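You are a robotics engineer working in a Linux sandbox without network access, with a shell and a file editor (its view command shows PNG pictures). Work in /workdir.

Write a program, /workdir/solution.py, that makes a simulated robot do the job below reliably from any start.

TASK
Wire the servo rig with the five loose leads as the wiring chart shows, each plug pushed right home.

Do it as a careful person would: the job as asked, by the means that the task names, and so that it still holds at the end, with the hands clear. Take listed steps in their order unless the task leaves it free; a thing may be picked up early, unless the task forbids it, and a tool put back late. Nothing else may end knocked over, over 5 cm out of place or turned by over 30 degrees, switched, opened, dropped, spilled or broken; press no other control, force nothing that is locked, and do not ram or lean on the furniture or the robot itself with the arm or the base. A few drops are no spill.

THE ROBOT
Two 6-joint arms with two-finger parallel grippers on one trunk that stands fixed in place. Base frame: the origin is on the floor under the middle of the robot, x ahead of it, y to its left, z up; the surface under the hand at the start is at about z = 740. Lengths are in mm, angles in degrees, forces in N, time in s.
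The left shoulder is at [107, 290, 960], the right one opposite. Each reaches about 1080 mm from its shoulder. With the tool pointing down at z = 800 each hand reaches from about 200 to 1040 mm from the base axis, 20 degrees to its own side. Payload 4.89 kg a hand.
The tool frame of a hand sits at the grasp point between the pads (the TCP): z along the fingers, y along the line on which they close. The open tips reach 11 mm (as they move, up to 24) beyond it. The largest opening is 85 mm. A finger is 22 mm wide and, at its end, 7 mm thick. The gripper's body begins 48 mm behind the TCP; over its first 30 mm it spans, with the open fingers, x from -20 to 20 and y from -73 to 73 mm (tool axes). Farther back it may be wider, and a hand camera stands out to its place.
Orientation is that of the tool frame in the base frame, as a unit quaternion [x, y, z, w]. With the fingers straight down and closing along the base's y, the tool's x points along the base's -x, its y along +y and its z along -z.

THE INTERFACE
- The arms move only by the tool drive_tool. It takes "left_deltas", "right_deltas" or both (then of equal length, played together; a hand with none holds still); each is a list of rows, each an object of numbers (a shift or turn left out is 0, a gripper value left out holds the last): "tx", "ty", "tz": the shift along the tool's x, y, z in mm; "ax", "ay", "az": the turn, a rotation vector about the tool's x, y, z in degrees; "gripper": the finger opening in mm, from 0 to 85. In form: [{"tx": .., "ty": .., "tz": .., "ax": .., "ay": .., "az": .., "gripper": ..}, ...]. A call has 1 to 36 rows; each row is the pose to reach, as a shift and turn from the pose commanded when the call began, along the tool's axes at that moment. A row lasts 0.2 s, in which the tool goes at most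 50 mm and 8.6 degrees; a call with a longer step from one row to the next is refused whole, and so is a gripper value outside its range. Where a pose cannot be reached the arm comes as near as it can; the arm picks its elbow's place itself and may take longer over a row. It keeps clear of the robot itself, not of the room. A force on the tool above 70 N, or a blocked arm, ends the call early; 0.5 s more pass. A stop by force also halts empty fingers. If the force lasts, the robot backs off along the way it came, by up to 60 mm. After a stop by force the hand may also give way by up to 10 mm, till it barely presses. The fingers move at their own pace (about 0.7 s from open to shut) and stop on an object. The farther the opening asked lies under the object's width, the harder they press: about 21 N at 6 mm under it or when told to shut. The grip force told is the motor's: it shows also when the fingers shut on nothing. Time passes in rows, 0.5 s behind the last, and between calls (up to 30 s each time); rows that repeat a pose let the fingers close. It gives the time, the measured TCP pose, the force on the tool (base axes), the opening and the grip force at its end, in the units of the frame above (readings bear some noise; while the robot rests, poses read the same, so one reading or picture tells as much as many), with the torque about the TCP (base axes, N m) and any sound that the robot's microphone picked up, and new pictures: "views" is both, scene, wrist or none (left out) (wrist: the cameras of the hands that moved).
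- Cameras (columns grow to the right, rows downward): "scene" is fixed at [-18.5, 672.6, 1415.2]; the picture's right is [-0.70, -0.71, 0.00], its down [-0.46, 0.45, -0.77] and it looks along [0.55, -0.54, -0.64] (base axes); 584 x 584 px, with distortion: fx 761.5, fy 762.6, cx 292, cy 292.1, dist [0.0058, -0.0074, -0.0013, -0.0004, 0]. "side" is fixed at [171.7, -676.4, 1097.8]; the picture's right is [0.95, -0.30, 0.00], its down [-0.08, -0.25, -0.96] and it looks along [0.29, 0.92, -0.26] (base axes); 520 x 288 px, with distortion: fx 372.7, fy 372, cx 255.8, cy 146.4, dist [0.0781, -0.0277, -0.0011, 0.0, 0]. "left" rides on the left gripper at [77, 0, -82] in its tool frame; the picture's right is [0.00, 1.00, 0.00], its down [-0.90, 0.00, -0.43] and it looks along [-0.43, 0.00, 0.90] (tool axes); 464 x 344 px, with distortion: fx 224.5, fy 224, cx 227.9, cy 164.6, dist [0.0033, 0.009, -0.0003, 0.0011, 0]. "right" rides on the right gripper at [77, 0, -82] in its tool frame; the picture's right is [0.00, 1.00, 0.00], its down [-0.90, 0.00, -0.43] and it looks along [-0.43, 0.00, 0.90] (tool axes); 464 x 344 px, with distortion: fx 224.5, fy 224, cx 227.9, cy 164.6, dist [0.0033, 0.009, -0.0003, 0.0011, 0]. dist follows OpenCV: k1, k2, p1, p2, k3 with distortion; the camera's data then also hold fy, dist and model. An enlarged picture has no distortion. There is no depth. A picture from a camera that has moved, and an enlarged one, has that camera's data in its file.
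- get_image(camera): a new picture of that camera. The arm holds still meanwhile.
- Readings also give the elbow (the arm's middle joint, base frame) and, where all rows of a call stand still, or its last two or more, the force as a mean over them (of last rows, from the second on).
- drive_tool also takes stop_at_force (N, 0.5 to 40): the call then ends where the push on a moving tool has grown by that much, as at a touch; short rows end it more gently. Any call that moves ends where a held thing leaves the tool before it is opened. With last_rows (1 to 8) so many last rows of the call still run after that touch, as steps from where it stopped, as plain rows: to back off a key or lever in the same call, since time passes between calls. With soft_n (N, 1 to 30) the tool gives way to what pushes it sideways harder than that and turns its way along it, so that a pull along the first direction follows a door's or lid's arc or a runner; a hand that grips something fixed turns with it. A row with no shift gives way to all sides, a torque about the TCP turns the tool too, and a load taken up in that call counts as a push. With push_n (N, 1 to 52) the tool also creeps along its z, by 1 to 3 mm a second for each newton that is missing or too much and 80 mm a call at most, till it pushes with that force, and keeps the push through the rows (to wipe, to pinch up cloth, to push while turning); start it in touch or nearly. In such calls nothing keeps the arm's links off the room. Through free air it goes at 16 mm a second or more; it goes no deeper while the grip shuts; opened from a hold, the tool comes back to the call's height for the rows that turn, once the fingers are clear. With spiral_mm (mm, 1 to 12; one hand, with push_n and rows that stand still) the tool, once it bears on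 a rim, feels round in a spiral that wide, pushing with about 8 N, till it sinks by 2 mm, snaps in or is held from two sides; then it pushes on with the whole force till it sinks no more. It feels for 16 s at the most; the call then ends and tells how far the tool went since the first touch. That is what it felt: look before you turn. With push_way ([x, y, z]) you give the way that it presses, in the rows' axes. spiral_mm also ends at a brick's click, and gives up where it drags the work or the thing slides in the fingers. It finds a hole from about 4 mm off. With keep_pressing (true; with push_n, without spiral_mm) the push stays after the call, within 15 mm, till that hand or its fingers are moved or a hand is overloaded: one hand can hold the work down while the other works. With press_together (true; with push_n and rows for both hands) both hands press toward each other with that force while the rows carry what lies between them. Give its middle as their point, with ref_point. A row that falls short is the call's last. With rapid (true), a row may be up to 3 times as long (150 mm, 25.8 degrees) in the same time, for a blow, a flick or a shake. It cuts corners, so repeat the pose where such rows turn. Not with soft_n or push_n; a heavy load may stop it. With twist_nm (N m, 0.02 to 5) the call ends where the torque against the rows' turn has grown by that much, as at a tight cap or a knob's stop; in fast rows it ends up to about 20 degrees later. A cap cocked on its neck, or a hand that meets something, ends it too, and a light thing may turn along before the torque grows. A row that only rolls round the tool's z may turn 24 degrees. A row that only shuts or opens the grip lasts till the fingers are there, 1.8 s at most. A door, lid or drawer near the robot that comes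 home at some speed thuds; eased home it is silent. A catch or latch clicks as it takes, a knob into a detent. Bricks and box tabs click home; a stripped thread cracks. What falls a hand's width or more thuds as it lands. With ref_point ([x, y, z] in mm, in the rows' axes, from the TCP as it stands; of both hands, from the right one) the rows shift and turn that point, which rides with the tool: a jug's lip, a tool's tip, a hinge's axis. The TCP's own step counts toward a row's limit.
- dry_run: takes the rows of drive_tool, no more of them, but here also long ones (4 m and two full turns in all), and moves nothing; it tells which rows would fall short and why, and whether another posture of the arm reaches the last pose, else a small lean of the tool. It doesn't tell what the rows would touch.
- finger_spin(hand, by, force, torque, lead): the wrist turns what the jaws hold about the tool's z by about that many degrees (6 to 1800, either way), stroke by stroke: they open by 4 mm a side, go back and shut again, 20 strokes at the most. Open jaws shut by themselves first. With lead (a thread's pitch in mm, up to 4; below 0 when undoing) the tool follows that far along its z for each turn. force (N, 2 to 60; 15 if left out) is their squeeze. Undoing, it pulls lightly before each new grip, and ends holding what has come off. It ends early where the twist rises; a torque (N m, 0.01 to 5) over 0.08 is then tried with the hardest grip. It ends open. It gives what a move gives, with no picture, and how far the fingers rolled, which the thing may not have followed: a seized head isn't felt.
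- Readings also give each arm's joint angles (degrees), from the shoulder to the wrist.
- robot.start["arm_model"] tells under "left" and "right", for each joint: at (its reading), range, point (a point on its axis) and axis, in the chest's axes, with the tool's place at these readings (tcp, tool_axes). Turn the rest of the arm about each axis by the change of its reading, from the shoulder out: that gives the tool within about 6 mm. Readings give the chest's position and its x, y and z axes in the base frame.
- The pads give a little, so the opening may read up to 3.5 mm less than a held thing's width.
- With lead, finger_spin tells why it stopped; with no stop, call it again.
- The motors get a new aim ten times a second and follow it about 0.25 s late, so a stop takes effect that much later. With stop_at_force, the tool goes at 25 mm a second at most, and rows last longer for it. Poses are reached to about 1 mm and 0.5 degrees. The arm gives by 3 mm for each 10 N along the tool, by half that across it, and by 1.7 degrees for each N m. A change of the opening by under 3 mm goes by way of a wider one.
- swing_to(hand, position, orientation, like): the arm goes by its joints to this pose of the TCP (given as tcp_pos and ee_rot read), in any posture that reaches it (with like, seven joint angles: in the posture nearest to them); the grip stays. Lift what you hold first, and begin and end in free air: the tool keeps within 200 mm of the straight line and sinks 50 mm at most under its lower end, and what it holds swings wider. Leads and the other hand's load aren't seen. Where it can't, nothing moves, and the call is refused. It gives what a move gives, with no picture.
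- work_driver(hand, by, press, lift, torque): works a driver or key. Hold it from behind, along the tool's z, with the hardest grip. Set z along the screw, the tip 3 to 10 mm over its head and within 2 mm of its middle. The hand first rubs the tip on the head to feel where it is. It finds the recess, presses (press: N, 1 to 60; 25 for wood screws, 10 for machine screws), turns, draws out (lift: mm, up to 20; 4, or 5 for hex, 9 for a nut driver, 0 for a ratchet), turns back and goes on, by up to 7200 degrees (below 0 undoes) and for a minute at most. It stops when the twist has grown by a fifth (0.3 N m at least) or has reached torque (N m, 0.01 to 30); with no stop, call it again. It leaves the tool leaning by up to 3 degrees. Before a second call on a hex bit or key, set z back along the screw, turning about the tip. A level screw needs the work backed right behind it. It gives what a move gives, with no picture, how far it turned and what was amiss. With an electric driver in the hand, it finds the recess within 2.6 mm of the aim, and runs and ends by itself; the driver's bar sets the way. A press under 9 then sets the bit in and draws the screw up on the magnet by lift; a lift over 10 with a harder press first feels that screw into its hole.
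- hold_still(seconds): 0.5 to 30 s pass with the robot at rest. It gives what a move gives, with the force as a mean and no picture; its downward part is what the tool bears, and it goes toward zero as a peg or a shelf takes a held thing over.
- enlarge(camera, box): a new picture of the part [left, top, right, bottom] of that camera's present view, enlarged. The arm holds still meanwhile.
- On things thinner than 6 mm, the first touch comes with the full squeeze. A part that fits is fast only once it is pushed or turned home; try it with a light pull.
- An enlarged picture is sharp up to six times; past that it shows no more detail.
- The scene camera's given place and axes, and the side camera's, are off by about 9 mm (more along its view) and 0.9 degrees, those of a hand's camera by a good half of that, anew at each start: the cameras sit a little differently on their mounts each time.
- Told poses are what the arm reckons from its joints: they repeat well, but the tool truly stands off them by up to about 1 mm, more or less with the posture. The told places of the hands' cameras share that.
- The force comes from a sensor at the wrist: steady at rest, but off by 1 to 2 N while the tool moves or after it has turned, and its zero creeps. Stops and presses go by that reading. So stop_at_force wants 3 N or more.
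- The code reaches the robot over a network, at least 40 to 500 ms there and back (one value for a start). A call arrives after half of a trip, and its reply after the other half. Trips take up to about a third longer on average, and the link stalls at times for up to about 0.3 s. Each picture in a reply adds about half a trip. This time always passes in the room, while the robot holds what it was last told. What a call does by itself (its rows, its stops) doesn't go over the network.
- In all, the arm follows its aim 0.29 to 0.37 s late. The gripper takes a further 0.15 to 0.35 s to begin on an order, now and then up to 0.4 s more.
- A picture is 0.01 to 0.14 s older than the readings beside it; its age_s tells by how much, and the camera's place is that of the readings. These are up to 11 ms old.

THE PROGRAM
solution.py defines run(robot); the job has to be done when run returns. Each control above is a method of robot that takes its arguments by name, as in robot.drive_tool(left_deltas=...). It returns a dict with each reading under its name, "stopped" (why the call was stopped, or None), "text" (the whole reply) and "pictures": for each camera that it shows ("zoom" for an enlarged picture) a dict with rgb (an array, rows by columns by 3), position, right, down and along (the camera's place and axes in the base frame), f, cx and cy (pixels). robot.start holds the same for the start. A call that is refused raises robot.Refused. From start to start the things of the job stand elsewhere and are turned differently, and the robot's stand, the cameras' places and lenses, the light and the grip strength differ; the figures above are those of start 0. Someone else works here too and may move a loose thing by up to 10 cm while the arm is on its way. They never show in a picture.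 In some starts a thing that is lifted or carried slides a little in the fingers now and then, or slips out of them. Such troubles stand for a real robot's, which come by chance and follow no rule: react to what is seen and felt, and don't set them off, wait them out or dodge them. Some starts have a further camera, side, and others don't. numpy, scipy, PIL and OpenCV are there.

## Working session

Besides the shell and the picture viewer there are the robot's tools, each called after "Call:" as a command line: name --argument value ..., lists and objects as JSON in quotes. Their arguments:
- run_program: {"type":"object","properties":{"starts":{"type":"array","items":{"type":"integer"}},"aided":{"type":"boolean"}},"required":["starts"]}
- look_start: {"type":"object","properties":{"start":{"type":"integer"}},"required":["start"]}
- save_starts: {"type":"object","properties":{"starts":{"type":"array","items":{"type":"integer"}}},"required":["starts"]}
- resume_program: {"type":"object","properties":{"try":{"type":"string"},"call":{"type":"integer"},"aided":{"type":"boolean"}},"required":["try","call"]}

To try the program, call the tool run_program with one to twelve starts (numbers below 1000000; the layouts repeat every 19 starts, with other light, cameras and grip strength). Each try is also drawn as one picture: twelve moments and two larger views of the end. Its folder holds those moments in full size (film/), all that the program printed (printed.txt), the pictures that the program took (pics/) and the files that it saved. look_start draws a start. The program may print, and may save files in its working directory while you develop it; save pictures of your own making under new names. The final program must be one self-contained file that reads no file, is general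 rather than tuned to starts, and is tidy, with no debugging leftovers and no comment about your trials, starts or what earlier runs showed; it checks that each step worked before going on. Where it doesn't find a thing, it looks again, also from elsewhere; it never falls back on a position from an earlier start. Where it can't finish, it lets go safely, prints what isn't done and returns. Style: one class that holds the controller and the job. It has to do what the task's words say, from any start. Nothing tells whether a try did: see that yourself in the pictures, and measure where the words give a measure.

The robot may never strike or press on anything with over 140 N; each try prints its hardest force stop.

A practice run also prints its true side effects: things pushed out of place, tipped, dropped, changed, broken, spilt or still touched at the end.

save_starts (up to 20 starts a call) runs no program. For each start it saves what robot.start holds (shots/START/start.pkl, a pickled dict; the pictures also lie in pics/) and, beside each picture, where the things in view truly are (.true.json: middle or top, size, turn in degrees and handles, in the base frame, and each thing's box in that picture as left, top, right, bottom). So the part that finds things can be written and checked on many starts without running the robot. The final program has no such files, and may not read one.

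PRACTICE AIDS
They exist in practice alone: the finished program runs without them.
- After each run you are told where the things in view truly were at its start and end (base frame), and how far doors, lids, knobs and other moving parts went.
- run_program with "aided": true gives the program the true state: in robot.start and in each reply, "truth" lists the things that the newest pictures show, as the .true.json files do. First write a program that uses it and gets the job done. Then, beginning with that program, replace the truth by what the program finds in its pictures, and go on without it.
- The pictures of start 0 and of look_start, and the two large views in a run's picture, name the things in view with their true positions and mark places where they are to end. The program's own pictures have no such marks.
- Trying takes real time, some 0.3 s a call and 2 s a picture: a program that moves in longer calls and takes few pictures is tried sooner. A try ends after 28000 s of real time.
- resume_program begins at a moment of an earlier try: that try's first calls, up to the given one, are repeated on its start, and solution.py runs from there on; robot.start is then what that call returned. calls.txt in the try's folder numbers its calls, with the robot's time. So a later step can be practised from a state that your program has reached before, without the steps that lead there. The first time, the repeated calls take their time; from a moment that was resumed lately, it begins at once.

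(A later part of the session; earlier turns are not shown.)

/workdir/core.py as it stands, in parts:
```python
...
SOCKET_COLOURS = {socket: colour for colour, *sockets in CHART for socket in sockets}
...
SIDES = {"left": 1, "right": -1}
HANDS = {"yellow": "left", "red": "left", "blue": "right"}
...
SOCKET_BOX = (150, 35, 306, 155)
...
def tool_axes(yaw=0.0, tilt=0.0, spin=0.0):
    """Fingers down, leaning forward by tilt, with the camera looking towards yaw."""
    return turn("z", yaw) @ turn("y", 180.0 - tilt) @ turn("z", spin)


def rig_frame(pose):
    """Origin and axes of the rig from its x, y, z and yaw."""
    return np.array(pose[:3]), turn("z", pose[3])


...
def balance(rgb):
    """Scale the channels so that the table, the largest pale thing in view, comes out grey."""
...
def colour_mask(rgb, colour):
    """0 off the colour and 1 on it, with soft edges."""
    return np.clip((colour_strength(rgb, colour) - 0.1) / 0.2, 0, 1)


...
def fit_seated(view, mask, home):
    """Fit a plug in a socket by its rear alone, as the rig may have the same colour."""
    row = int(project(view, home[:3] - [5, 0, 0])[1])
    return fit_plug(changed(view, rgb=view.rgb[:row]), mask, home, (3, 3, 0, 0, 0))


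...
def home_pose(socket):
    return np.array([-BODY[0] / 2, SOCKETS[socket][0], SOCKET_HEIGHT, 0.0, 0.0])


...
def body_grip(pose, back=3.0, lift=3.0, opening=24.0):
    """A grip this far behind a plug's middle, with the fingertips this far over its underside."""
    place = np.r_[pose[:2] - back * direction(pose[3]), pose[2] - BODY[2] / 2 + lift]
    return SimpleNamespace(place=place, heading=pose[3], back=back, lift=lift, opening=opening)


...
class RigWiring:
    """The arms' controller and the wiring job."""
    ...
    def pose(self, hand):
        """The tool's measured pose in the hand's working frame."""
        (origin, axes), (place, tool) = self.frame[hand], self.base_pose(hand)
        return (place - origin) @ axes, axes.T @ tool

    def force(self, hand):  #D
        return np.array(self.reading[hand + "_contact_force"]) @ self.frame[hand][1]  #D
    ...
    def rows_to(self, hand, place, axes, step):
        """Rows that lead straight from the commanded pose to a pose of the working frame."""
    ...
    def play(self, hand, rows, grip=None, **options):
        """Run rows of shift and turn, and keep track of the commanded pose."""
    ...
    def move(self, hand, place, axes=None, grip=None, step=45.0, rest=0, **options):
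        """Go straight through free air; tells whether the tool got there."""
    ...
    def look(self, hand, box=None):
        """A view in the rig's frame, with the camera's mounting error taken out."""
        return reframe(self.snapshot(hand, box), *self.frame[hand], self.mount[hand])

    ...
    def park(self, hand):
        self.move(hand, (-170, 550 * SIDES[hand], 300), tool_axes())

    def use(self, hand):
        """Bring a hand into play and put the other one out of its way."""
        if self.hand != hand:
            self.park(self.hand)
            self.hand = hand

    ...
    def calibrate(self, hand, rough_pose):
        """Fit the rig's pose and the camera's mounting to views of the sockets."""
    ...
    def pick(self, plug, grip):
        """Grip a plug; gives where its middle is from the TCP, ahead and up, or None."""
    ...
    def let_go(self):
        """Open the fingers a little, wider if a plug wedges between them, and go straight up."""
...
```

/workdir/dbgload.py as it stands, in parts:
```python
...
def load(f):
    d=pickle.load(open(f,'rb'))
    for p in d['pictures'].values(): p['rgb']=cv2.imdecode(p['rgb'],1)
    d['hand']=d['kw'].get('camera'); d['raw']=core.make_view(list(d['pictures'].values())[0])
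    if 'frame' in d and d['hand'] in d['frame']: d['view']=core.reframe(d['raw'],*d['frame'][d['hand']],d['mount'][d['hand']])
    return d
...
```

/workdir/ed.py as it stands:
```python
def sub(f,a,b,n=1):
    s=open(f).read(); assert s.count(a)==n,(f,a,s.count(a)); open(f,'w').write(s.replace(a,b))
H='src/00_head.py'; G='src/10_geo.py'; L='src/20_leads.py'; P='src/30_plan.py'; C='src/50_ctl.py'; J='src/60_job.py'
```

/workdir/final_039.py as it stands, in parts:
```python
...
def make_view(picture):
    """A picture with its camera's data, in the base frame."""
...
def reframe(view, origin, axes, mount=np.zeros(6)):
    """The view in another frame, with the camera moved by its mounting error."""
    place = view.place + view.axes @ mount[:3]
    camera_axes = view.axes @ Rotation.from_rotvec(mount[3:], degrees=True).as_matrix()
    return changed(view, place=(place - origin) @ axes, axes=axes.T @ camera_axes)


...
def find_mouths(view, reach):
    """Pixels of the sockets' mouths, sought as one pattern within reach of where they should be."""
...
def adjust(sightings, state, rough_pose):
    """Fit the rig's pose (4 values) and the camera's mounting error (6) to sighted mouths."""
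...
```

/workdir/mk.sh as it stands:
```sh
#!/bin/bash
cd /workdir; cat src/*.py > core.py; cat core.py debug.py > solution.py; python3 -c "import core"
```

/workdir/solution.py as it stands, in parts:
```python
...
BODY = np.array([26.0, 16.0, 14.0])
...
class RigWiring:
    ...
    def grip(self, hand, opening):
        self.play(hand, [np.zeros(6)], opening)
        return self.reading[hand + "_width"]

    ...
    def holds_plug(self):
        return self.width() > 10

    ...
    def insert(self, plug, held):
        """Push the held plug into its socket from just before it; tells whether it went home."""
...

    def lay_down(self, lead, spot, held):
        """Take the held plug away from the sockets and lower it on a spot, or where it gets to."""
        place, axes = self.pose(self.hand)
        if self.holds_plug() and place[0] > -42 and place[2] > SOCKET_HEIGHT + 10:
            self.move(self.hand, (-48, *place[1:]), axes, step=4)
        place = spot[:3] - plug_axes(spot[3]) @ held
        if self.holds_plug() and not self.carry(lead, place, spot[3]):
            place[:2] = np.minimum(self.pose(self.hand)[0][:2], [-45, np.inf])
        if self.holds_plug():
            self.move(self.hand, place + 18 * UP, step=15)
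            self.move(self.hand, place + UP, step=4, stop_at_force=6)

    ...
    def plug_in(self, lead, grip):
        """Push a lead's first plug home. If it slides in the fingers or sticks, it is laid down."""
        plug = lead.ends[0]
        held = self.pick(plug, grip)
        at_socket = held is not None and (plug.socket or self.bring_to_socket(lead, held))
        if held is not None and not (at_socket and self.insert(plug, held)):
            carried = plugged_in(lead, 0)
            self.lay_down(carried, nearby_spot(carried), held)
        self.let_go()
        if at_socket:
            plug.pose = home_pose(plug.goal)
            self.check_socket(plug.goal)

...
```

View /workdir/v/glint.png

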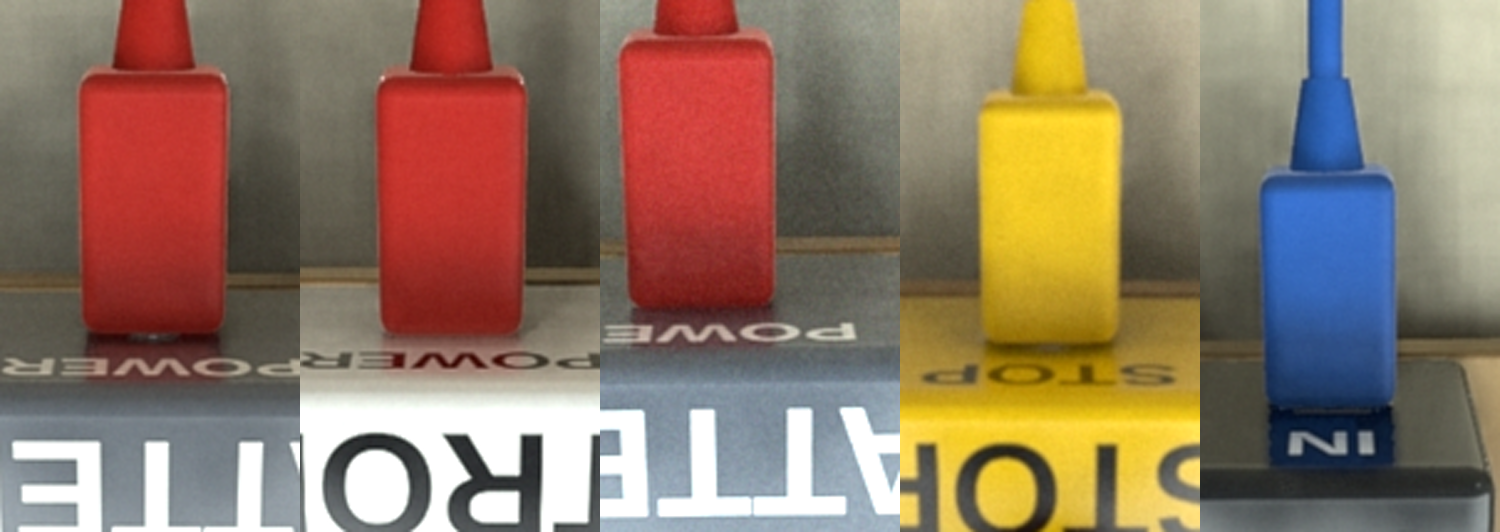

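View /workdir/v/inhand.png

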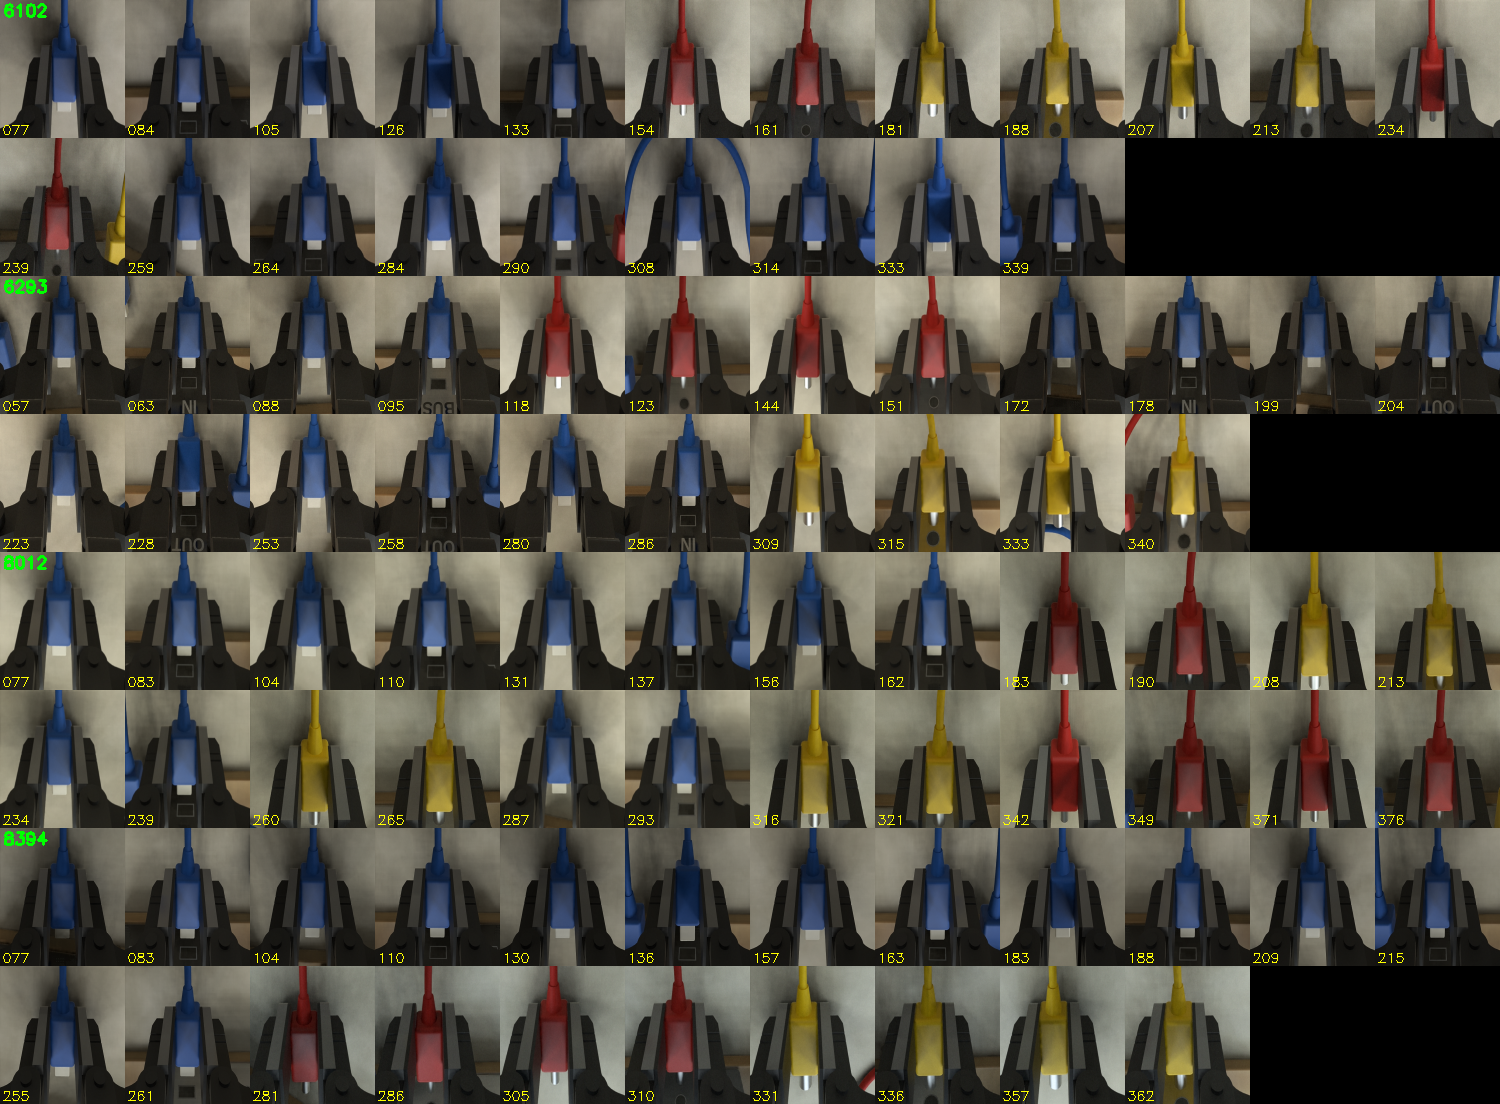

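```bash
cd /workdir && tail -2 runs/040_start8585/calls.txt runs/039_start5720/calls.txt && cat > pulltest.py <<'E'


def run(robot):
    np.set_printoptions(suppress=True,precision=2)
    j=RigWiring(robot); j.hand='right'
    rough=np.array([509.0,Y0,740.0,0.0])
    j.frame={h:rig_frame(rough) for h in SIDES}
    import builtins; global print
    log=open('log.txt','w'); out=builtins.print
    def print(*a): out(*a,file=log,flush=True)
    for h in sorted({HANDS[SOCKET_COLOURS[s]] for s in TEST},reverse=True): j.calibrate(h,rough)
    def gap(s):
        home,colour=home_pose(s),SOCKET_COLOURS[s]; j.use(HANDS[colour])
        j.move(j.hand,home[:3]+[38,0,110],tool_axes(),step=30)
        v=j.look(j.hand,SOCKET_BOX); p,c=fit_seated(v,colour_mask(balance(v.rgb),colour),home)
        return round(home[0]-p[0],2)
    for s in TEST:
        g0=gap(s)
        plug=SimpleNamespace(colour=SOCKET_COLOURS[s],pose=home_pose(s),socket=s,goal=s)
        held=j.pick(plug,body_grip(plug.pose,3,3,24)); h=j.hand
        p0=j.pose(h)[0]; j.heard=''; res=[]
        for dx in (-1,-2,-3,0,2,4,7,0):
            rows=j.rows_to(h,p0+[dx,0,0],tool_axes(),1.0); j.play(h,rows+rows[-1:]*2)
            res.append((dx,round(float(j.pose(h)[0][0]-p0[0]),2),round(float(j.force(h)[0]),1),j.heard)); j.heard=''
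        j.move(h,j.pose(h)[0],tool_axes(),step=4,rest=1); j.let_go()
        out(s,'gap before',g0,'after',gap(s),res)
    j.park(j.hand)
E
./mk.sh; cat core.py pulltest.py > solution.py; printf 'Y0=50.0\nTEST=["BATTERY POWER","CONTROLLER POWER"]\n' >> solution.py
```

```text
tail: option used in invalid context -- 2
cat: pulltest.py: No such file or directory
```

Call:
resume_program --try "040_start8585" --call 351

```text
start 8585: the program crashed; ended at 715 s after 0 calls; force stops 0; side effects: none; picture: runs/041_start8585/film.png
truly, at the start (base frame, mm): yellow lead middle [348.0, 106.0, 744.0]; yellow plug middle [448.0, 182.0, 747.0], turned -85.0 degrees; yellow plug middle [458.0, 72.0, 747.0], turned -85.0 degrees; red lead middle [356.0, 362.0, 743.0]; red plug middle [449.0, 399.0, 747.0], turned -89.0 degrees; red plug middle [451.0, 329.0, 747.0], turned -89.0 degrees; blue lead middle [252.0, 128.0, 743.0]; blue plug middle [340.0, 174.0, 747.0], turned -83.0 degrees; blue plug middle [349.0, 105.0, 747.0], turned -83.0 degrees; blue lead middle [231.0, -103.0, 743.0]; blue plug middle [298.0, -30.0, 747.0], turned -63.0 degrees; blue plug middle [330.0, -93.0, 747.0], turned -63.0 degrees; blue lead middle [244.0, -221.0, 743.0]; blue plug middle [334.0, -179.0, 747.0], turned -85.0 degrees; blue plug middle [340.0, -248.0, 747.0], turned -85.0 degrees; rig stop button middle [548.0, 385.0, 813.0], slid to -0.0 (shut 0.0, open 5.0)
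truly, at the end (base frame, mm): yellow lead middle [400.0, 275.0, 754.0]; yellow plug middle [497.0, 385.0, 770.0], turned -90.0 degrees; yellow plug middle [497.0, 180.0, 770.0], turned -90.0 degrees; red lead middle [410.0, 211.0, 754.0]; red plug middle [496.0, 285.0, 770.0], turned -90.0 degrees; red plug middle [497.0, 135.0, 770.0], turned -90.0 degrees; blue lead middle [406.0, 37.0, 755.0]; blue plug middle [496.0, 90.0, 770.0], turned -90.0 degrees; blue plug middle [496.0, -16.0, 770.0], turned -90.0 degrees; blue lead middle [405.0, -96.0, 756.0]; blue plug middle [496.0, -54.0, 770.0], turned -90.0 degrees; blue plug middle [496.0, -136.0, 770.0], turned -90.0 degrees; blue lead middle [405.0, -215.0, 756.0]; blue plug middle [496.0, -174.0, 770.0], turned -90.0 degrees; blue plug middle [496.0, -256.0, 770.0], turned -90.0 degrees; rig stop button middle [548.0, 385.0, 813.0], slid to -0.0 (shut 0.0, open 5.0)
truly, parts that move: rig stop button slides from 0 (shut) to 5 (open) mm: -0 at the start, -0 to -0 on the way, -0 at the end
Traceback (most recent call last):
KeyError: 'run'
```

```bash
cd /workdir && cp final_039.py solution.py
```

```text
(no output)
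```

```bash
cd /workdir; tail -n 2 runs/040_start8585/calls.txt; tail -n 2 runs/039_start5720/calls.txt
cat > pulltest.py <<'E'


_log=open('log.txt','w')
import builtins
def print(*a): builtins.print(*a,file=_log,flush=True)
def run(robot):
    np.set_printoptions(suppress=True,precision=2)
    j=RigWiring(robot); j.hand='right'
    rough=np.array([509.0,Y0,740.0,0.0])
    j.frame={h:rig_frame(rough) for h in SIDES}
    for h in sorted({HANDS[SOCKET_COLOURS[s]] for s in TEST},reverse=True): j.calibrate(h,rough)
    def gap(s):
        home,colour=home_pose(s),SOCKET_COLOURS[s]; j.use(HANDS[colour])
        j.move(j.hand,home[:3]+[38,0,110],tool_axes(),step=30)
        v=j.look(j.hand,SOCKET_BOX); p,c=fit_seated(v,colour_mask(balance(v.rgb),colour),home)
        return round(home[0]-p[0],2)
    for s in TEST:
        g0=gap(s)
        plug=SimpleNamespace(colour=SOCKET_COLOURS[s],pose=home_pose(s),socket=s,goal=s)
        held=j.pick(plug,body_grip(plug.pose,3,3,24)); h=j.hand
        p0=j.pose(h)[0]; j.heard=''; res=[]
        for dx in (-1,-2,-3,0,2,4,7,0):
            rows=j.rows_to(h,p0+[dx,0,0],tool_axes(),1.0); j.play(h,rows+rows[-1:]*2)
            res.append((dx,round(float(j.pose(h)[0][0]-p0[0]),2),round(float(j.force(h)[0]),1),j.heard)); j.heard=''
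        j.move(h,j.pose(h)[0],tool_axes(),step=4,rest=1); j.let_go()
        builtins.print(s,'gap before',g0,'after',gap(s),res)
    j.park(j.hand)
E
cat src/*.py pulltest.py > solution.py; printf 'Y0=50.0\nTEST=["BATTERY POWER","CONTROLLER POWER"]\n' >> solution.py; grep -c '^def run' solution.py
```

```text
350 712.4 s enlarge
351 715.1 s drive_tool
329 571.7 s enlarge
330 574.2 s drive_tool
1
```

Call:
resume_program --try "040_start8585" --call 351

```text
start 8585: the program ran to its end; ended at 814 s after 62 calls; force stops 0; side effects: none; picture: runs/042_start8585/film.png
truly, at the start (base frame, mm): yellow lead middle [348.0, 106.0, 744.0]; yellow plug middle [448.0, 182.0, 747.0], turned -85.0 degrees; yellow plug middle [458.0, 72.0, 747.0], turned -85.0 degrees; red lead middle [356.0, 362.0, 743.0]; red plug middle [449.0, 399.0, 747.0], turned -89.0 degrees; red plug middle [451.0, 329.0, 747.0], turned -89.0 degrees; blue lead middle [252.0, 128.0, 743.0]; blue plug middle [340.0, 174.0, 747.0], turned -83.0 degrees; blue plug middle [349.0, 105.0, 747.0], turned -83.0 degrees; blue lead middle [231.0, -103.0, 743.0]; blue plug middle [298.0, -30.0, 747.0], turned -63.0 degrees; blue plug middle [330.0, -93.0, 747.0], turned -63.0 degrees; blue lead middle [244.0, -221.0, 743.0]; blue plug middle [334.0, -179.0, 747.0], turned -85.0 degrees; blue plug middle [340.0, -248.0, 747.0], turned -85.0 degrees; rig stop button middle [548.0, 385.0, 813.0], slid to -0.0 (shut 0.0, open 5.0)
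truly, at the end (base frame, mm): yellow lead middle [400.0, 274.0, 754.0]; yellow plug middle [497.0, 385.0, 770.0], turned -90.0 degrees; yellow plug middle [497.0, 180.0, 770.0], turned -90.0 degrees; red lead middle [410.0, 209.0, 755.0]; red plug middle [497.0, 285.0, 770.0], turned -89.0 degrees; red plug middle [497.0, 135.0, 770.0], turned -89.0 degrees; blue lead middle [406.0, 37.0, 755.0]; blue plug middle [496.0, 90.0, 770.0], turned -90.0 degrees; blue plug middle [496.0, -16.0, 770.0], turned -90.0 degrees; blue lead middle [405.0, -96.0, 756.0]; blue plug middle [496.0, -54.0, 770.0], turned -90.0 degrees; blue plug middle [496.0, -136.0, 770.0], turned -90.0 degrees; blue lead middle [405.0, -215.0, 756.0]; blue plug middle [496.0, -174.0, 770.0], turned -90.0 degrees; blue plug middle [496.0, -256.0, 770.0], turned -90.0 degrees; rig stop button middle [548.0, 385.0, 813.0], slid to -0.0 (shut 0.0, open 5.0)
truly, parts that move: rig stop button slides from 0 (shut) to 5 (open) mm: -0 at the start, -0 to -0 on the way, -0 at the end
BATTERY POWER gap before -6.27 after -7.04 [(-1, -0.11, 3.6, ''), (-2, -0.21, 7.3, ''), (-3, -0.21, 7.3, ''), (0, -0.11, 0.8, ''), (2, 0.09, -7.2, ''), (4, 0.58, -10.4, ''), (7, 0.79, -17.3, ''), (0, 0.38, -0.3, '')]
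CONTROLLER POWER gap before -1.33 after -1.11 [(-1, -0.1, 3.8, ''), (-2, -0.2, 7.7, ''), (-3, -0.7, 9.2, ''), (0, -0.6, -0.3, ''), (2, -0.51, -7.6, ''), (4, 0.2, -12.1, ''), (7, 0.3, -17.4, ''), (0, -0.01, 0.6, '')]
```

```bash
cd /workdir; cp final_039.py solution.py
```

```text
(no output)
```

```bash
cd /workdir; cat > t40.py <<'E'
import glob,json,sys,pickle,importlib.util
from multiprocessing import Pool
sp=importlib.util.spec_from_file_location('m','final_039.py'); m=importlib.util.module_from_spec(sp); sp.loader.exec_module(m)
globals().update({k:v for k,v in vars(m).items() if not k.startswith('__')})
def view(f):
    j=json.load(open(f)); j['rgb']=cv2.imread(f[:-5]+'.png')[...,::-1]; return make_view(j)
def one(d):
    fs=sorted(glob.glob(d+'/pics/*_zoom.json'),key=lambda f:int(f.split('/')[-1].split('_')[0]))
    vs=[view(f) for f in fs]
    last=vs[-10]; rough=np.array([round((last.place[0]+52-509)/50)*50+509.,round((last.place[1]-335)/50)*50.,740,0])
    cal={}
    for h,part in (('right',vs[:8]),('left',vs[8:16])):
        state,s=np.r_[rough,np.zeros(6)],[]
        sight=lambda v,r:(v,find_mouths(reframe(v,*rig_frame(state[:4]),state[4:]),r))
        for v in part:
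            s.append(sight(v,7 if sum(len(x)>1 for _,x in s)>=3 else 16)); state,_=adjust(s,state,rough)
        s=[sight(v,2.5) for v,_ in s]; state,_=adjust(s,state,rough); cal[h]=state
    res={s:[] for s in SOCKET_COLOURS}
    for v in vs[16:]:
        if round(v.focal[0],-1)!=650: continue
        for s,c in SOCKET_COLOURS.items():
            st=cal[HANDS[c]]; w=reframe(v,*rig_frame(st[:4]),st[4:]); p=reframe(v,*rig_frame(st[:4])).place
            if np.linalg.norm(p-(home_pose(s)[:3]+[38-77,0,192]))<5:
                pose,cov=fit_seated(w,colour_mask(balance(w.rgb),c),home_pose(s))
                if cov>0.5: res[s].append(home_pose(s)[0]-pose[0])
    return d,res
if __name__=='__main__':
    ds=[d for a in sys.argv[1:] for d in sorted(glob.glob(a))]
    with Pool(4) as p: out=p.map(one,ds)
    for d,res in out: print(d.split('start')[-1],' '.join('%4.1f/%4.1f'%(r[0],r[-1]) if r else '   --    ' for r in res.values()))
E
OMP_NUM_THREADS=1 timeout 550 python3 t40.py 'runs/039_*' 'runs/040_*'
```

```text
4192  0.9/ 0.3  0.3/ 0.5  0.4/ 0.3  0.6/ 0.6  1.0/ 1.0  0.8/ 0.8  1.0/ 1.0  1.0/ 1.0  1.2/ 1.2  0.9/ 1.0
4383  0.6/ 0.7  0.8/ 1.0  0.4/ 0.2  0.9/ 0.7  0.7/ 0.4  0.6/ 0.5  0.6/ 0.7  0.6/ 0.8  0.9/ 0.8  0.9/ 0.8
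4574  0.7/ 0.8  0.2/-0.0 -0.2/ 0.2  0.1/-0.1 -0.1/ 0.3  0.3/ 0.5  0.5/ 0.5  0.5/ 0.5  0.7/ 0.6  0.8/ 0.6
4765  0.7/ 0.5  0.4/ 0.2  0.1/ 0.4  0.4/ 0.4  1.5/ 1.3  1.2/ 1.2  1.3/ 1.0  0.7/ 0.9  0.9/ 0.8  1.0/ 0.7
4956  0.9/ 0.9  0.7/ 0.7  0.5/ 0.2  0.5/ 0.5  0.3/ 0.2  0.3/ 0.5  0.3/ 0.4  0.3/ 0.3  0.6/ 0.8  0.5/ 0.6
5147  0.5/ 0.3  0.7/ 0.9  0.4/ 0.2  0.6/ 0.6  0.7/ 0.6  0.8/ 0.5  0.5/ 0.4  0.6/ 0.8  0.9/ 0.8  0.4/ 0.6
5338  0.6/ 0.8  0.6/ 0.8  0.4/ 0.4  0.5/ 0.7  0.7/ 1.0  0.4/ 0.8  0.6/ 0.6  0.4/ 0.6  0.4/ 0.5  0.3/ 0.2
5529  0.7/ 0.7  0.6/ 0.8  0.4/ 0.5  0.6/ 0.3  0.7/ 0.6  0.5/ 0.5  0.5/ 0.6  0.4/ 0.5  0.5/ 0.7  0.6/ 0.7
5720  0.6/ 0.8  0.4/ 0.4  0.3/-0.0  0.1/ 0.0 -0.2/-0.1  0.7/ 0.9  0.4/ 0.4  0.3/ 0.3  0.5/ 0.8  0.7/ 0.5
5911  0.8/ 0.9  0.7/ 0.7  0.5/ 0.5  0.5/ 0.5  0.5/ 0.2  0.5/ 0.6  0.8/ 0.7  0.4/ 0.7  0.7/ 0.7  0.8/ 0.6
6102  0.6/ 0.7  0.8/ 0.7  0.5/ 0.4  0.6/ 0.6  0.1/ 0.2  0.3/ 0.6  0.6/ 0.6  0.5/ 0.6  0.7/ 0.5  1.0/ 0.9
6293  0.5/ 0.7  0.6/ 0.5  0.4/ 0.5  0.4/ 0.6  0.8/ 0.5  0.8/ 0.6  0.6/ 0.9  1.0/ 0.8  0.9/ 0.9  0.6/ 0.8
6484  0.7/ 0.7  0.6/ 0.6  0.5/ 0.5  0.9/ 1.1  1.3/ 1.4  1.4/ 1.3  1.1/ 1.3  0.6/ 0.8  0.9/ 0.9  0.7/ 0.9
6675  1.0/ 0.7  0.7/ 0.4  0.2/ 0.5  0.5/ 0.4  0.4/ 0.5  0.4/ 0.4  0.4/ 0.6  0.1/ 0.6  0.6/ 0.6  0.6/ 0.6
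6866  0.6/ 0.6  0.3/ 0.7  0.3/ 0.5  0.4/ 0.5  0.9/ 0.8  0.7/ 0.7  0.6/ 0.7  0.6/ 0.6  0.8/ 0.7  0.7/ 0.6
7057  0.5/ 0.4  0.9/ 0.8  0.6/ 0.5  0.8/ 0.8  0.6/ 0.5  0.9/ 0.8  0.8/ 0.7  1.0/ 0.9  0.9/ 0.9  0.7/ 0.8
7248  0.7/ 0.6  0.5/ 0.5  0.2/ 0.5  0.5/ 0.3 -0.0/-0.0  0.1/ 0.4  0.0/ 0.5  0.4/ 0.3  0.7/ 0.8  0.7/ 0.8
7439  0.8/ 0.9  0.9/ 0.9  0.9/ 1.1  0.8/ 0.7  0.8/ 0.8  0.7/ 0.8  0.7/ 0.6  0.7/ 0.7  0.6/ 0.8  0.7/ 0.5
7630  0.6/ 0.7  0.4/ 0.7  0.3/ 0.4  0.5/ 0.3  1.4/ 1.3  1.1/ 1.2  1.0/ 0.8  1.0/ 0.9  1.1/ 1.3  1.1/ 1.2
7821  0.6/ 0.6  0.7/ 0.7  0.5/ 0.4  0.5/ 0.8  0.5/ 0.1  0.5/ 0.5  0.4/ 0.6  0.7/ 0.7  0.8/ 0.9  0.9/ 0.8
8012  0.5/ 0.6  0.4/ 0.4  0.4/ 0.3  0.5/ 0.4  0.1/ 0.2  0.2/ 0.4  0.6/ 0.3  0.5/ 0.4  0.8/ 0.5  0.5/ 0.8
8203  0.7/ 0.4  0.9/ 0.7  0.6/ 0.6  0.4/ 0.5  0.6/ 0.6  0.6/ 0.5  0.5/ 0.8  0.4/ 0.6  0.6/ 0.4  0.6/ 0.4
8394  1.3/ 0.8  0.8/ 0.9  0.5/ 0.9  0.7/ 0.7  0.6/ 0.7  0.6/ 0.4  0.6/ 0.9  0.5/ 0.6  0.8/ 0.8  0.9/ 0.9
8585  0.3/ 0.5  0.6/ 0.6  1.0/ 1.2  0.5/ 0.4  0.9/ 0.9  1.1/ 0.8  0.7/ 1.0  0.9/ 0.9  0.8/ 0.7  0.6/ 0.8
```

```bash
cd /workdir; cat > t41.py <<'E'
import glob,json,sys
for d,y0,ys in (('runs/040_start8585',50,[235]),('runs/039_start5720',-50,[335,-66])):
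    calls=[l.split() for l in open(d+'/calls.txt')]; en=[int(c[0]) for c in calls if c[-1]=='enlarge']
    fs=sorted(glob.glob(d+'/pics/*_zoom.json'),key=lambda f:int(f.split('/')[-1].split('_')[0]))
    assert len(en)==len(fs)
    for k,(n,f) in enumerate(zip(en,fs)):
        j=json.load(open(f))
        if round(j['f'],-1)==710 and round(json.load(open(fs[k-1]))['f'],-1)==710 and any(abs(j['position'][1]-y0-y)<4 for y in ys):
            print(d,j['position'],[' '.join(c[:2]) for c in calls[n-1:en[k+1]]])
E
python3 t41.py
cat > pushtest.py <<'E'
import numpy as np
def run(robot):
    r=robot.start; h=HAND
    def show(t,r): print(t,r[h+'_tcp_pos'],r[h+'_contact_force'],r[h+'_grip_force'],[l for l in r.get('text','').splitlines() if 'heard' in l])
    def go(t,d,n,rest=1):
        rows=[{'tx':-d*(k+1)/n} for k in range(n)]; r=robot.drive_tool(**{h+'_deltas':rows+rows[-1:]*rest}); show(t,r)
    show('start',r)
    go('hold',0,1); go('ease',-6,2); go('push',6,2); go('ease',-6,2); go('push',6,2); go('more',2,1); go('more',2,1); go('ease',-9,3)
E
```

```text
runs/040_start8585 [392.3, 283.5, 870.6] ['161 347.7', '162 350.3', '163 352.1', '164 353.6', '165 355.5', '166 356.7', '167 358.2', '168 359.4', '169 359.7']
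runs/039_start5720 [391.7, 283.9, 869.7] ['66 125.5', '67 127.8', '68 129.7', '69 131.1', '70 132.9', '71 134.0', '72 135.4', '73 136.5', '74 136.6']
runs/039_start5720 [394.2, -116.6, 873.1] ['112 218.0', '113 220.2', '114 222.0', '115 223.3', '116 224.8', '117 226.0', '118 227.4', '119 228.5', '120 228.7']
```

```bash
cd /workdir; (cat pushtest.py; echo 'HAND="left"') > solution.py
```

```text
(no output)
```

Call:
resume_program --try "039_start5720" --call 68

```text
start 5720: the program ran to its end; ended at 140 s after 8 calls; force stops 0; side effects: sv stop lead a is still touched; picture: runs/043_start5720/film.png
truly, at the start (base frame, mm): yellow lead middle [322.0, 111.0, 743.0]; yellow plug middle [438.0, 145.0, 747.0], turned -101.0 degrees; yellow plug middle [418.0, 36.0, 747.0], turned -101.0 degrees; red lead middle [277.0, 214.0, 743.0]; red plug middle [360.0, 270.0, 747.0], turned -76.0 degrees; red plug middle [376.0, 202.0, 747.0], turned -76.0 degrees; blue lead middle [279.0, -88.0, 743.0]; blue plug middle [366.0, -39.0, 747.0], turned -78.0 degrees; blue plug middle [375.0, -103.0, 747.0], turned -78.0 degrees; blue lead middle [290.0, -180.0, 743.0]; blue plug middle [389.0, -175.0, 747.0], turned -105.0 degrees; blue plug middle [368.0, -240.0, 747.0], turned -109.0 degrees; blue lead middle [392.0, -258.0, 743.0]; blue plug middle [477.0, -197.0, 747.0], turned -105.0 degrees; blue plug middle [459.0, -265.0, 747.0], turned -105.0 degrees; rig stop button middle [548.0, 285.0, 813.0], slid to -0.0 (shut 0.0, open 5.0)
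truly, at the end (base frame, mm): yellow lead middle [372.0, 196.0, 748.0]; yellow plug middle [496.0, 285.0, 768.0], turned -90.0 degrees; yellow plug middle [419.0, 40.0, 747.0], turned -140.0 degrees; red lead middle [329.0, 283.0, 743.0]; red plug middle [439.0, 334.0, 747.0], turned -81.0 degrees; red plug middle [393.0, 192.0, 747.0], turned -119.0 degrees; blue lead middle [279.0, -88.0, 743.0]; blue plug middle [366.0, -39.0, 747.0], turned -78.0 degrees; blue plug middle [375.0, -103.0, 747.0], turned -78.0 degrees; blue lead middle [290.0, -180.0, 743.0]; blue plug middle [389.0, -175.0, 747.0], turned -105.0 degrees; blue plug middle [368.0, -240.0, 747.0], turned -109.0 degrees; blue lead middle [392.0, -258.0, 743.0]; blue plug middle [477.0, -197.0, 747.0], turned -105.0 degrees; blue plug middle [459.0, -265.0, 747.0], turned -105.0 degrees; rig stop button middle [548.0, 285.0, 813.0], slid to -0.0 (shut 0.0, open 5.0)
truly, parts that move: rig stop button slides from 0 (shut) to 5 (open) mm: -0 at the start, -0 to -0 on the way, -0 at the end
start [493.7, 285.1, 788.7] [-21.6, 2.5, 5.0] 35.2 ['heard: snap']
hold [493.7, 285.1, 788.7] [-21.8, 2.7, 5.2] 36.1 []
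ease [493.4, 285.1, 788.4] [-4.4, -0.4, 0.0] 35.9 []
push [493.7, 285.1, 788.7] [-21.3, 1.0, 5.2] 35.5 []
ease [493.4, 285.1, 788.4] [-4.6, -0.2, 0.3] 36.0 []
push [493.7, 285.1, 788.7] [-21.4, 0.5, 5.3] 35.5 []
more [493.9, 285.1, 788.8] [-26.9, 1.3, 6.8] 35.7 []
more [494.0, 285.1, 788.9] [-30.9, 0.9, 7.9] 36.1 []
ease [493.5, 285.1, 788.5] [-7.3, 1.7, 0.7] 35.2 []
```

Call:
resume_program --try "040_start8585" --call 163

```text
start 8585: the program ran to its end; ended at 364 s after 8 calls; force stops 0; side effects: sv power lead a is still touched; picture: runs/044_start8585/film.png
truly, at the start (base frame, mm): yellow lead middle [348.0, 106.0, 744.0]; yellow plug middle [448.0, 182.0, 747.0], turned -85.0 degrees; yellow plug middle [458.0, 72.0, 747.0], turned -85.0 degrees; red lead middle [356.0, 362.0, 743.0]; red plug middle [449.0, 399.0, 747.0], turned -89.0 degrees; red plug middle [451.0, 329.0, 747.0], turned -89.0 degrees; blue lead middle [252.0, 128.0, 743.0]; blue plug middle [340.0, 174.0, 747.0], turned -83.0 degrees; blue plug middle [349.0, 105.0, 747.0], turned -83.0 degrees; blue lead middle [231.0, -103.0, 743.0]; blue plug middle [298.0, -30.0, 747.0], turned -63.0 degrees; blue plug middle [330.0, -93.0, 747.0], turned -63.0 degrees; blue lead middle [244.0, -221.0, 743.0]; blue plug middle [334.0, -179.0, 747.0], turned -85.0 degrees; blue plug middle [340.0, -248.0, 747.0], turned -85.0 degrees; rig stop button middle [548.0, 385.0, 813.0], slid to -0.0 (shut 0.0, open 5.0)
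truly, at the end (base frame, mm): yellow lead middle [348.0, 106.0, 744.0]; yellow plug middle [448.0, 182.0, 747.0], turned -85.0 degrees; yellow plug middle [458.0, 72.0, 747.0], turned -85.0 degrees; red lead middle [366.0, 307.0, 747.0]; red plug middle [496.0, 285.0, 768.0], turned -90.0 degrees; red plug middle [319.0, 203.0, 747.0], turned -175.0 degrees; blue lead middle [252.0, 128.0, 743.0]; blue plug middle [340.0, 174.0, 747.0], turned -83.0 degrees; blue plug middle [349.0, 105.0, 747.0], turned -83.0 degrees; blue lead middle [405.0, -96.0, 756.0]; blue plug middle [496.0, -54.0, 770.0], turned -90.0 degrees; blue plug middle [496.0, -136.0, 770.0], turned -90.0 degrees; blue lead middle [405.0, -215.0, 756.0]; blue plug middle [496.0, -174.0, 770.0], turned -90.0 degrees; blue plug middle [496.0, -256.0, 770.0], turned -90.0 degrees; rig stop button middle [548.0, 385.0, 813.0], slid to -0.0 (shut 0.0, open 5.0)
truly, parts that move: rig stop button slides from 0 (shut) to 5 (open) mm: -0 at the start, -0 to -0 on the way, -0 at the end
start [494.0, 285.0, 788.5] [-19.9, 3.2, 0.7] 34.1 ['heard: snap']
hold [494.0, 285.0, 788.5] [-21.7, 3.4, 2.9] 34.0 []
ease [493.7, 285.0, 788.3] [-4.6, 3.3, -1.9] 33.3 []
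push [494.1, 285.0, 788.6] [-19.2, 3.9, 0.4] 33.2 []
ease [493.8, 285.0, 788.3] [-4.4, 2.4, -2.6] 33.5 []
push [494.1, 285.0, 788.6] [-19.8, 3.3, 0.5] 34.2 []
more [494.3, 285.0, 788.6] [-26.6, 3.8, 4.8] 34.1 []
more [494.4, 285.0, 788.7] [-30.2, 2.8, 5.1] 33.6 []
ease [493.9, 285.1, 788.4] [-9.0, 2.0, -0.8] 33.9 []
```

```bash
cd /workdir; (cat pushtest.py; echo 'HAND="right"') > solution.py
```

```text
(no output)
```

Call:
resume_program --try "039_start5720" --call 114

```text
start 5720: the program ran to its end; ended at 232 s after 8 calls; force stops 0; side effects: sv bus1 lead b is still touched; picture: runs/045_start5720/film.png
truly, at the start (base frame, mm): yellow lead middle [322.0, 111.0, 743.0]; yellow plug middle [438.0, 145.0, 747.0], turned -101.0 degrees; yellow plug middle [418.0, 36.0, 747.0], turned -101.0 degrees; red lead middle [277.0, 214.0, 743.0]; red plug middle [360.0, 270.0, 747.0], turned -76.0 degrees; red plug middle [376.0, 202.0, 747.0], turned -76.0 degrees; blue lead middle [279.0, -88.0, 743.0]; blue plug middle [366.0, -39.0, 747.0], turned -78.0 degrees; blue plug middle [375.0, -103.0, 747.0], turned -78.0 degrees; blue lead middle [290.0, -180.0, 743.0]; blue plug middle [389.0, -175.0, 747.0], turned -105.0 degrees; blue plug middle [368.0, -240.0, 747.0], turned -109.0 degrees; blue lead middle [392.0, -258.0, 743.0]; blue plug middle [477.0, -197.0, 747.0], turned -105.0 degrees; blue plug middle [459.0, -265.0, 747.0], turned -105.0 degrees; rig stop button middle [548.0, 285.0, 813.0], slid to -0.0 (shut 0.0, open 5.0)
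truly, at the end (base frame, mm): yellow lead middle [398.0, 184.0, 756.0]; yellow plug middle [496.0, 285.0, 769.0], turned -90.0 degrees; yellow plug middle [497.0, 80.0, 770.0], turned -90.0 degrees; red lead middle [329.0, 283.0, 743.0]; red plug middle [439.0, 334.0, 747.0], turned -81.0 degrees; red plug middle [393.0, 192.0, 747.0], turned -119.0 degrees; blue lead middle [373.0, -123.0, 753.0]; blue plug middle [378.0, -21.0, 747.0], turned -33.0 degrees; blue plug middle [496.0, -116.0, 770.0], turned -90.0 degrees; blue lead middle [290.0, -180.0, 743.0]; blue plug middle [389.0, -175.0, 747.0], turned -105.0 degrees; blue plug middle [368.0, -240.0, 747.0], turned -109.0 degrees; blue lead middle [392.0, -258.0, 743.0]; blue plug middle [477.0, -197.0, 747.0], turned -105.0 degrees; blue plug middle [459.0, -265.0, 747.0], turned -105.0 degrees; wiring chart middle [732.0, -35.0, 873.0], turned -83.0 degrees
truly, parts that move: rig stop button slides from 0 (shut) to 5 (open) mm: -0 at the start, -0 to -0 on the way, -0 at the end
start [494.2, -115.7, 790.4] [-17.1, 0.2, 1.1] 36.0 ['heard: snap']
hold [494.2, -115.7, 790.4] [-17.1, 0.1, 1.3] 35.4 []
ease [494.0, -115.7, 790.2] [-0.9, 0.5, -3.7] 36.1 []
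push [494.2, -115.7, 790.4] [-16.7, -0.2, 0.6] 36.1 []
ease [494.0, -115.7, 790.2] [-1.0, 0.4, -3.9] 35.8 []
push [494.2, -115.7, 790.4] [-17.1, -0.2, 0.4] 35.8 []
more [494.3, -115.7, 790.5] [-24.2, -0.2, 1.9] 36.2 []
more [494.4, -115.7, 790.5] [-28.3, -1.5, 3.0] 36.1 []
ease [494.1, -115.7, 790.2] [-4.3, -0.2, -3.0] 35.7 []
```

```bash
cd /workdir; cp final_039.py solution.py
```

```text
(no output)
```

```bash
cd /workdir; python3 - <<'E'
from ed import *
sub(J,'''    def lay_down(self, lead, spot, held):''','''    def press_flush(self):
        """Grip a plug in its socket afresh, so that it sits square, and press it to the face."""
        hand, axes = self.hand, tool_axes()
        self.grip(hand, BODY[1] + 5)
        self.grip(hand, 0)
        if self.holds_plug():
            was = self.pose(hand)[0]; f0 = self.force(hand)  #D
            rows = self.rows_to(hand, self.pose(hand)[0] + [6, 0, 0], axes, 3)
            self.play(hand, rows + rows[-1:])
            f1 = self.force(hand)  #D
            self.move(hand, self.pose(hand)[0], axes, step=4, rest=1)
            print("  flush", np.round(self.pose(hand)[0] - was, 1), np.round(f0, 1), np.round(f1, 1), np.round(self.force(hand), 1))  #D

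    def lay_down(self, lead, spot, held):''')
sub(J,'''        if held is not None and not (at_socket and self.insert(plug, held)):
''','''        if at_socket and self.insert(plug, held):
            self.press_flush()
        elif held is not None:
''')
E
cat > flushtest.py <<'E'


def run(robot):
    np.set_printoptions(suppress=True,precision=2)
    j=RigWiring(robot); j.hand=h=HAND
    j.frame={k:rig_frame(np.array([509.0,0,740.0,0.0])) for k in SIDES}
    j.aim[h]=(j.aim[h][0]+[6.3,0,0],j.aim[h][1])
    j.move(h,j.pose(h)[0],tool_axes(),step=4,rest=1); print(j.pose(h)[0],j.force(h))
    j.press_flush(); j.let_go()
E
(cat src/*.py flushtest.py; echo 'HAND="right"') > solution.py; python3 -c "import solution"
```

```text
(no output)
```

Call:
resume_program --try "039_start5720" --call 114

```text
start 5720: the program ran to its end; ended at 234 s after 8 calls; force stops 0; side effects: none; picture: runs/046_start5720/film.png
truly, at the start (base frame, mm): yellow lead middle [322.0, 111.0, 743.0]; yellow plug middle [438.0, 145.0, 747.0], turned -101.0 degrees; yellow plug middle [418.0, 36.0, 747.0], turned -101.0 degrees; red lead middle [277.0, 214.0, 743.0]; red plug middle [360.0, 270.0, 747.0], turned -76.0 degrees; red plug middle [376.0, 202.0, 747.0], turned -76.0 degrees; blue lead middle [279.0, -88.0, 743.0]; blue plug middle [366.0, -39.0, 747.0], turned -78.0 degrees; blue plug middle [375.0, -103.0, 747.0], turned -78.0 degrees; blue lead middle [290.0, -180.0, 743.0]; blue plug middle [389.0, -175.0, 747.0], turned -105.0 degrees; blue plug middle [368.0, -240.0, 747.0], turned -109.0 degrees; blue lead middle [392.0, -258.0, 743.0]; blue plug middle [477.0, -197.0, 747.0], turned -105.0 degrees; blue plug middle [459.0, -265.0, 747.0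], turned -105.0 degrees; rig stop button middle [548.0, 285.0, 813.0], slid to -0.0 (shut 0.0, open 5.0)
truly, at the end (base frame, mm): yellow lead middle [398.0, 184.0, 756.0]; yellow plug middle [496.0, 285.0, 769.0], turned -90.0 degrees; yellow plug middle [497.0, 80.0, 770.0], turned -90.0 degrees; red lead middle [329.0, 283.0, 743.0]; red plug middle [439.0, 334.0, 747.0], turned -81.0 degrees; red plug middle [393.0, 192.0, 747.0], turned -119.0 degrees; blue lead middle [373.0, -123.0, 752.0]; blue plug middle [378.0, -21.0, 747.0], turned -33.0 degrees; blue plug middle [496.0, -116.0, 770.0], turned -90.0 degrees; blue lead middle [290.0, -180.0, 743.0]; blue plug middle [389.0, -175.0, 747.0], turned -105.0 degrees; blue plug middle [368.0, -240.0, 747.0], turned -109.0 degrees; blue lead middle [392.0, -258.0, 743.0]; blue plug middle [477.0, -197.0, 747.0], turned -105.0 degrees; blue plug middle [459.0, -265.0, 747.0], turned -105.0 degrees; wiring chart middle [732.0, -35.0, 873.0], turned -83.0 degrees
truly, parts that move: rig stop button slides from 0 (shut) to 5 (open) mm: -0 at the start, -0 to -0 on the way, -0 at the end
[ -15.2 -115.8   50.1] [-1.   0.4 -4.1]
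  flush [0.1 0.  0.1] [-0.4  0.  -0.6] [-15.8  -0.4   1.5] [-0.2  0.3 -3.5]
```

```bash
cd /workdir; (cat src/*.py flushtest.py; echo 'HAND="left"') > solution.py
```

```text
(no output)
```

Call:
resume_program --try "039_start5720" --call 68

```text
start 5720: the program ran to its end; ended at 141 s after 8 calls; force stops 0; side effects: none; picture: runs/047_start5720/film.png
truly, at the start (base frame, mm): yellow lead middle [322.0, 111.0, 743.0]; yellow plug middle [438.0, 145.0, 747.0], turned -101.0 degrees; yellow plug middle [418.0, 36.0, 747.0], turned -101.0 degrees; red lead middle [277.0, 214.0, 743.0]; red plug middle [360.0, 270.0, 747.0], turned -76.0 degrees; red plug middle [376.0, 202.0, 747.0], turned -76.0 degrees; blue lead middle [279.0, -88.0, 743.0]; blue plug middle [366.0, -39.0, 747.0], turned -78.0 degrees; blue plug middle [375.0, -103.0, 747.0], turned -78.0 degrees; blue lead middle [290.0, -180.0, 743.0]; blue plug middle [389.0, -175.0, 747.0], turned -105.0 degrees; blue plug middle [368.0, -240.0, 747.0], turned -109.0 degrees; blue lead middle [392.0, -258.0, 743.0]; blue plug middle [477.0, -197.0, 747.0], turned -105.0 degrees; blue plug middle [459.0, -265.0, 747.0], turned -105.0 degrees; rig stop button middle [548.0, 285.0, 813.0], slid to -0.0 (shut 0.0, open 5.0)
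truly, at the end (base frame, mm): yellow lead middle [372.0, 196.0, 749.0]; yellow plug middle [497.0, 285.0, 769.0], turned -90.0 degrees; yellow plug middle [419.0, 40.0, 747.0], turned -140.0 degrees; red lead middle [329.0, 283.0, 743.0]; red plug middle [439.0, 334.0, 747.0], turned -81.0 degrees; red plug middle [393.0, 192.0, 747.0], turned -119.0 degrees; blue lead middle [279.0, -88.0, 743.0]; blue plug middle [366.0, -39.0, 747.0], turned -78.0 degrees; blue plug middle [375.0, -103.0, 747.0], turned -78.0 degrees; blue lead middle [290.0, -180.0, 743.0]; blue plug middle [389.0, -175.0, 747.0], turned -105.0 degrees; blue plug middle [368.0, -240.0, 747.0], turned -109.0 degrees; blue lead middle [392.0, -258.0, 743.0]; blue plug middle [477.0, -197.0, 747.0], turned -105.0 degrees; blue plug middle [459.0, -265.0, 747.0], turned -105.0 degrees; rig stop button middle [548.0, 285.0, 813.0], slid to -0.0 (shut 0.0, open 5.0)
truly, parts that move: rig stop button slides from 0 (shut) to 5 (open) mm: -0 at the start, -0 to -0 on the way, -0 at the end
[-16.1 285.2  48. ] [-2.9  2.  -0.8]
  flush [0.6 0.1 0. ] [-0.2 -0.4 -0.3] [-16.7   1.2   4.7] [-3.4 -0.7  0.4]
```

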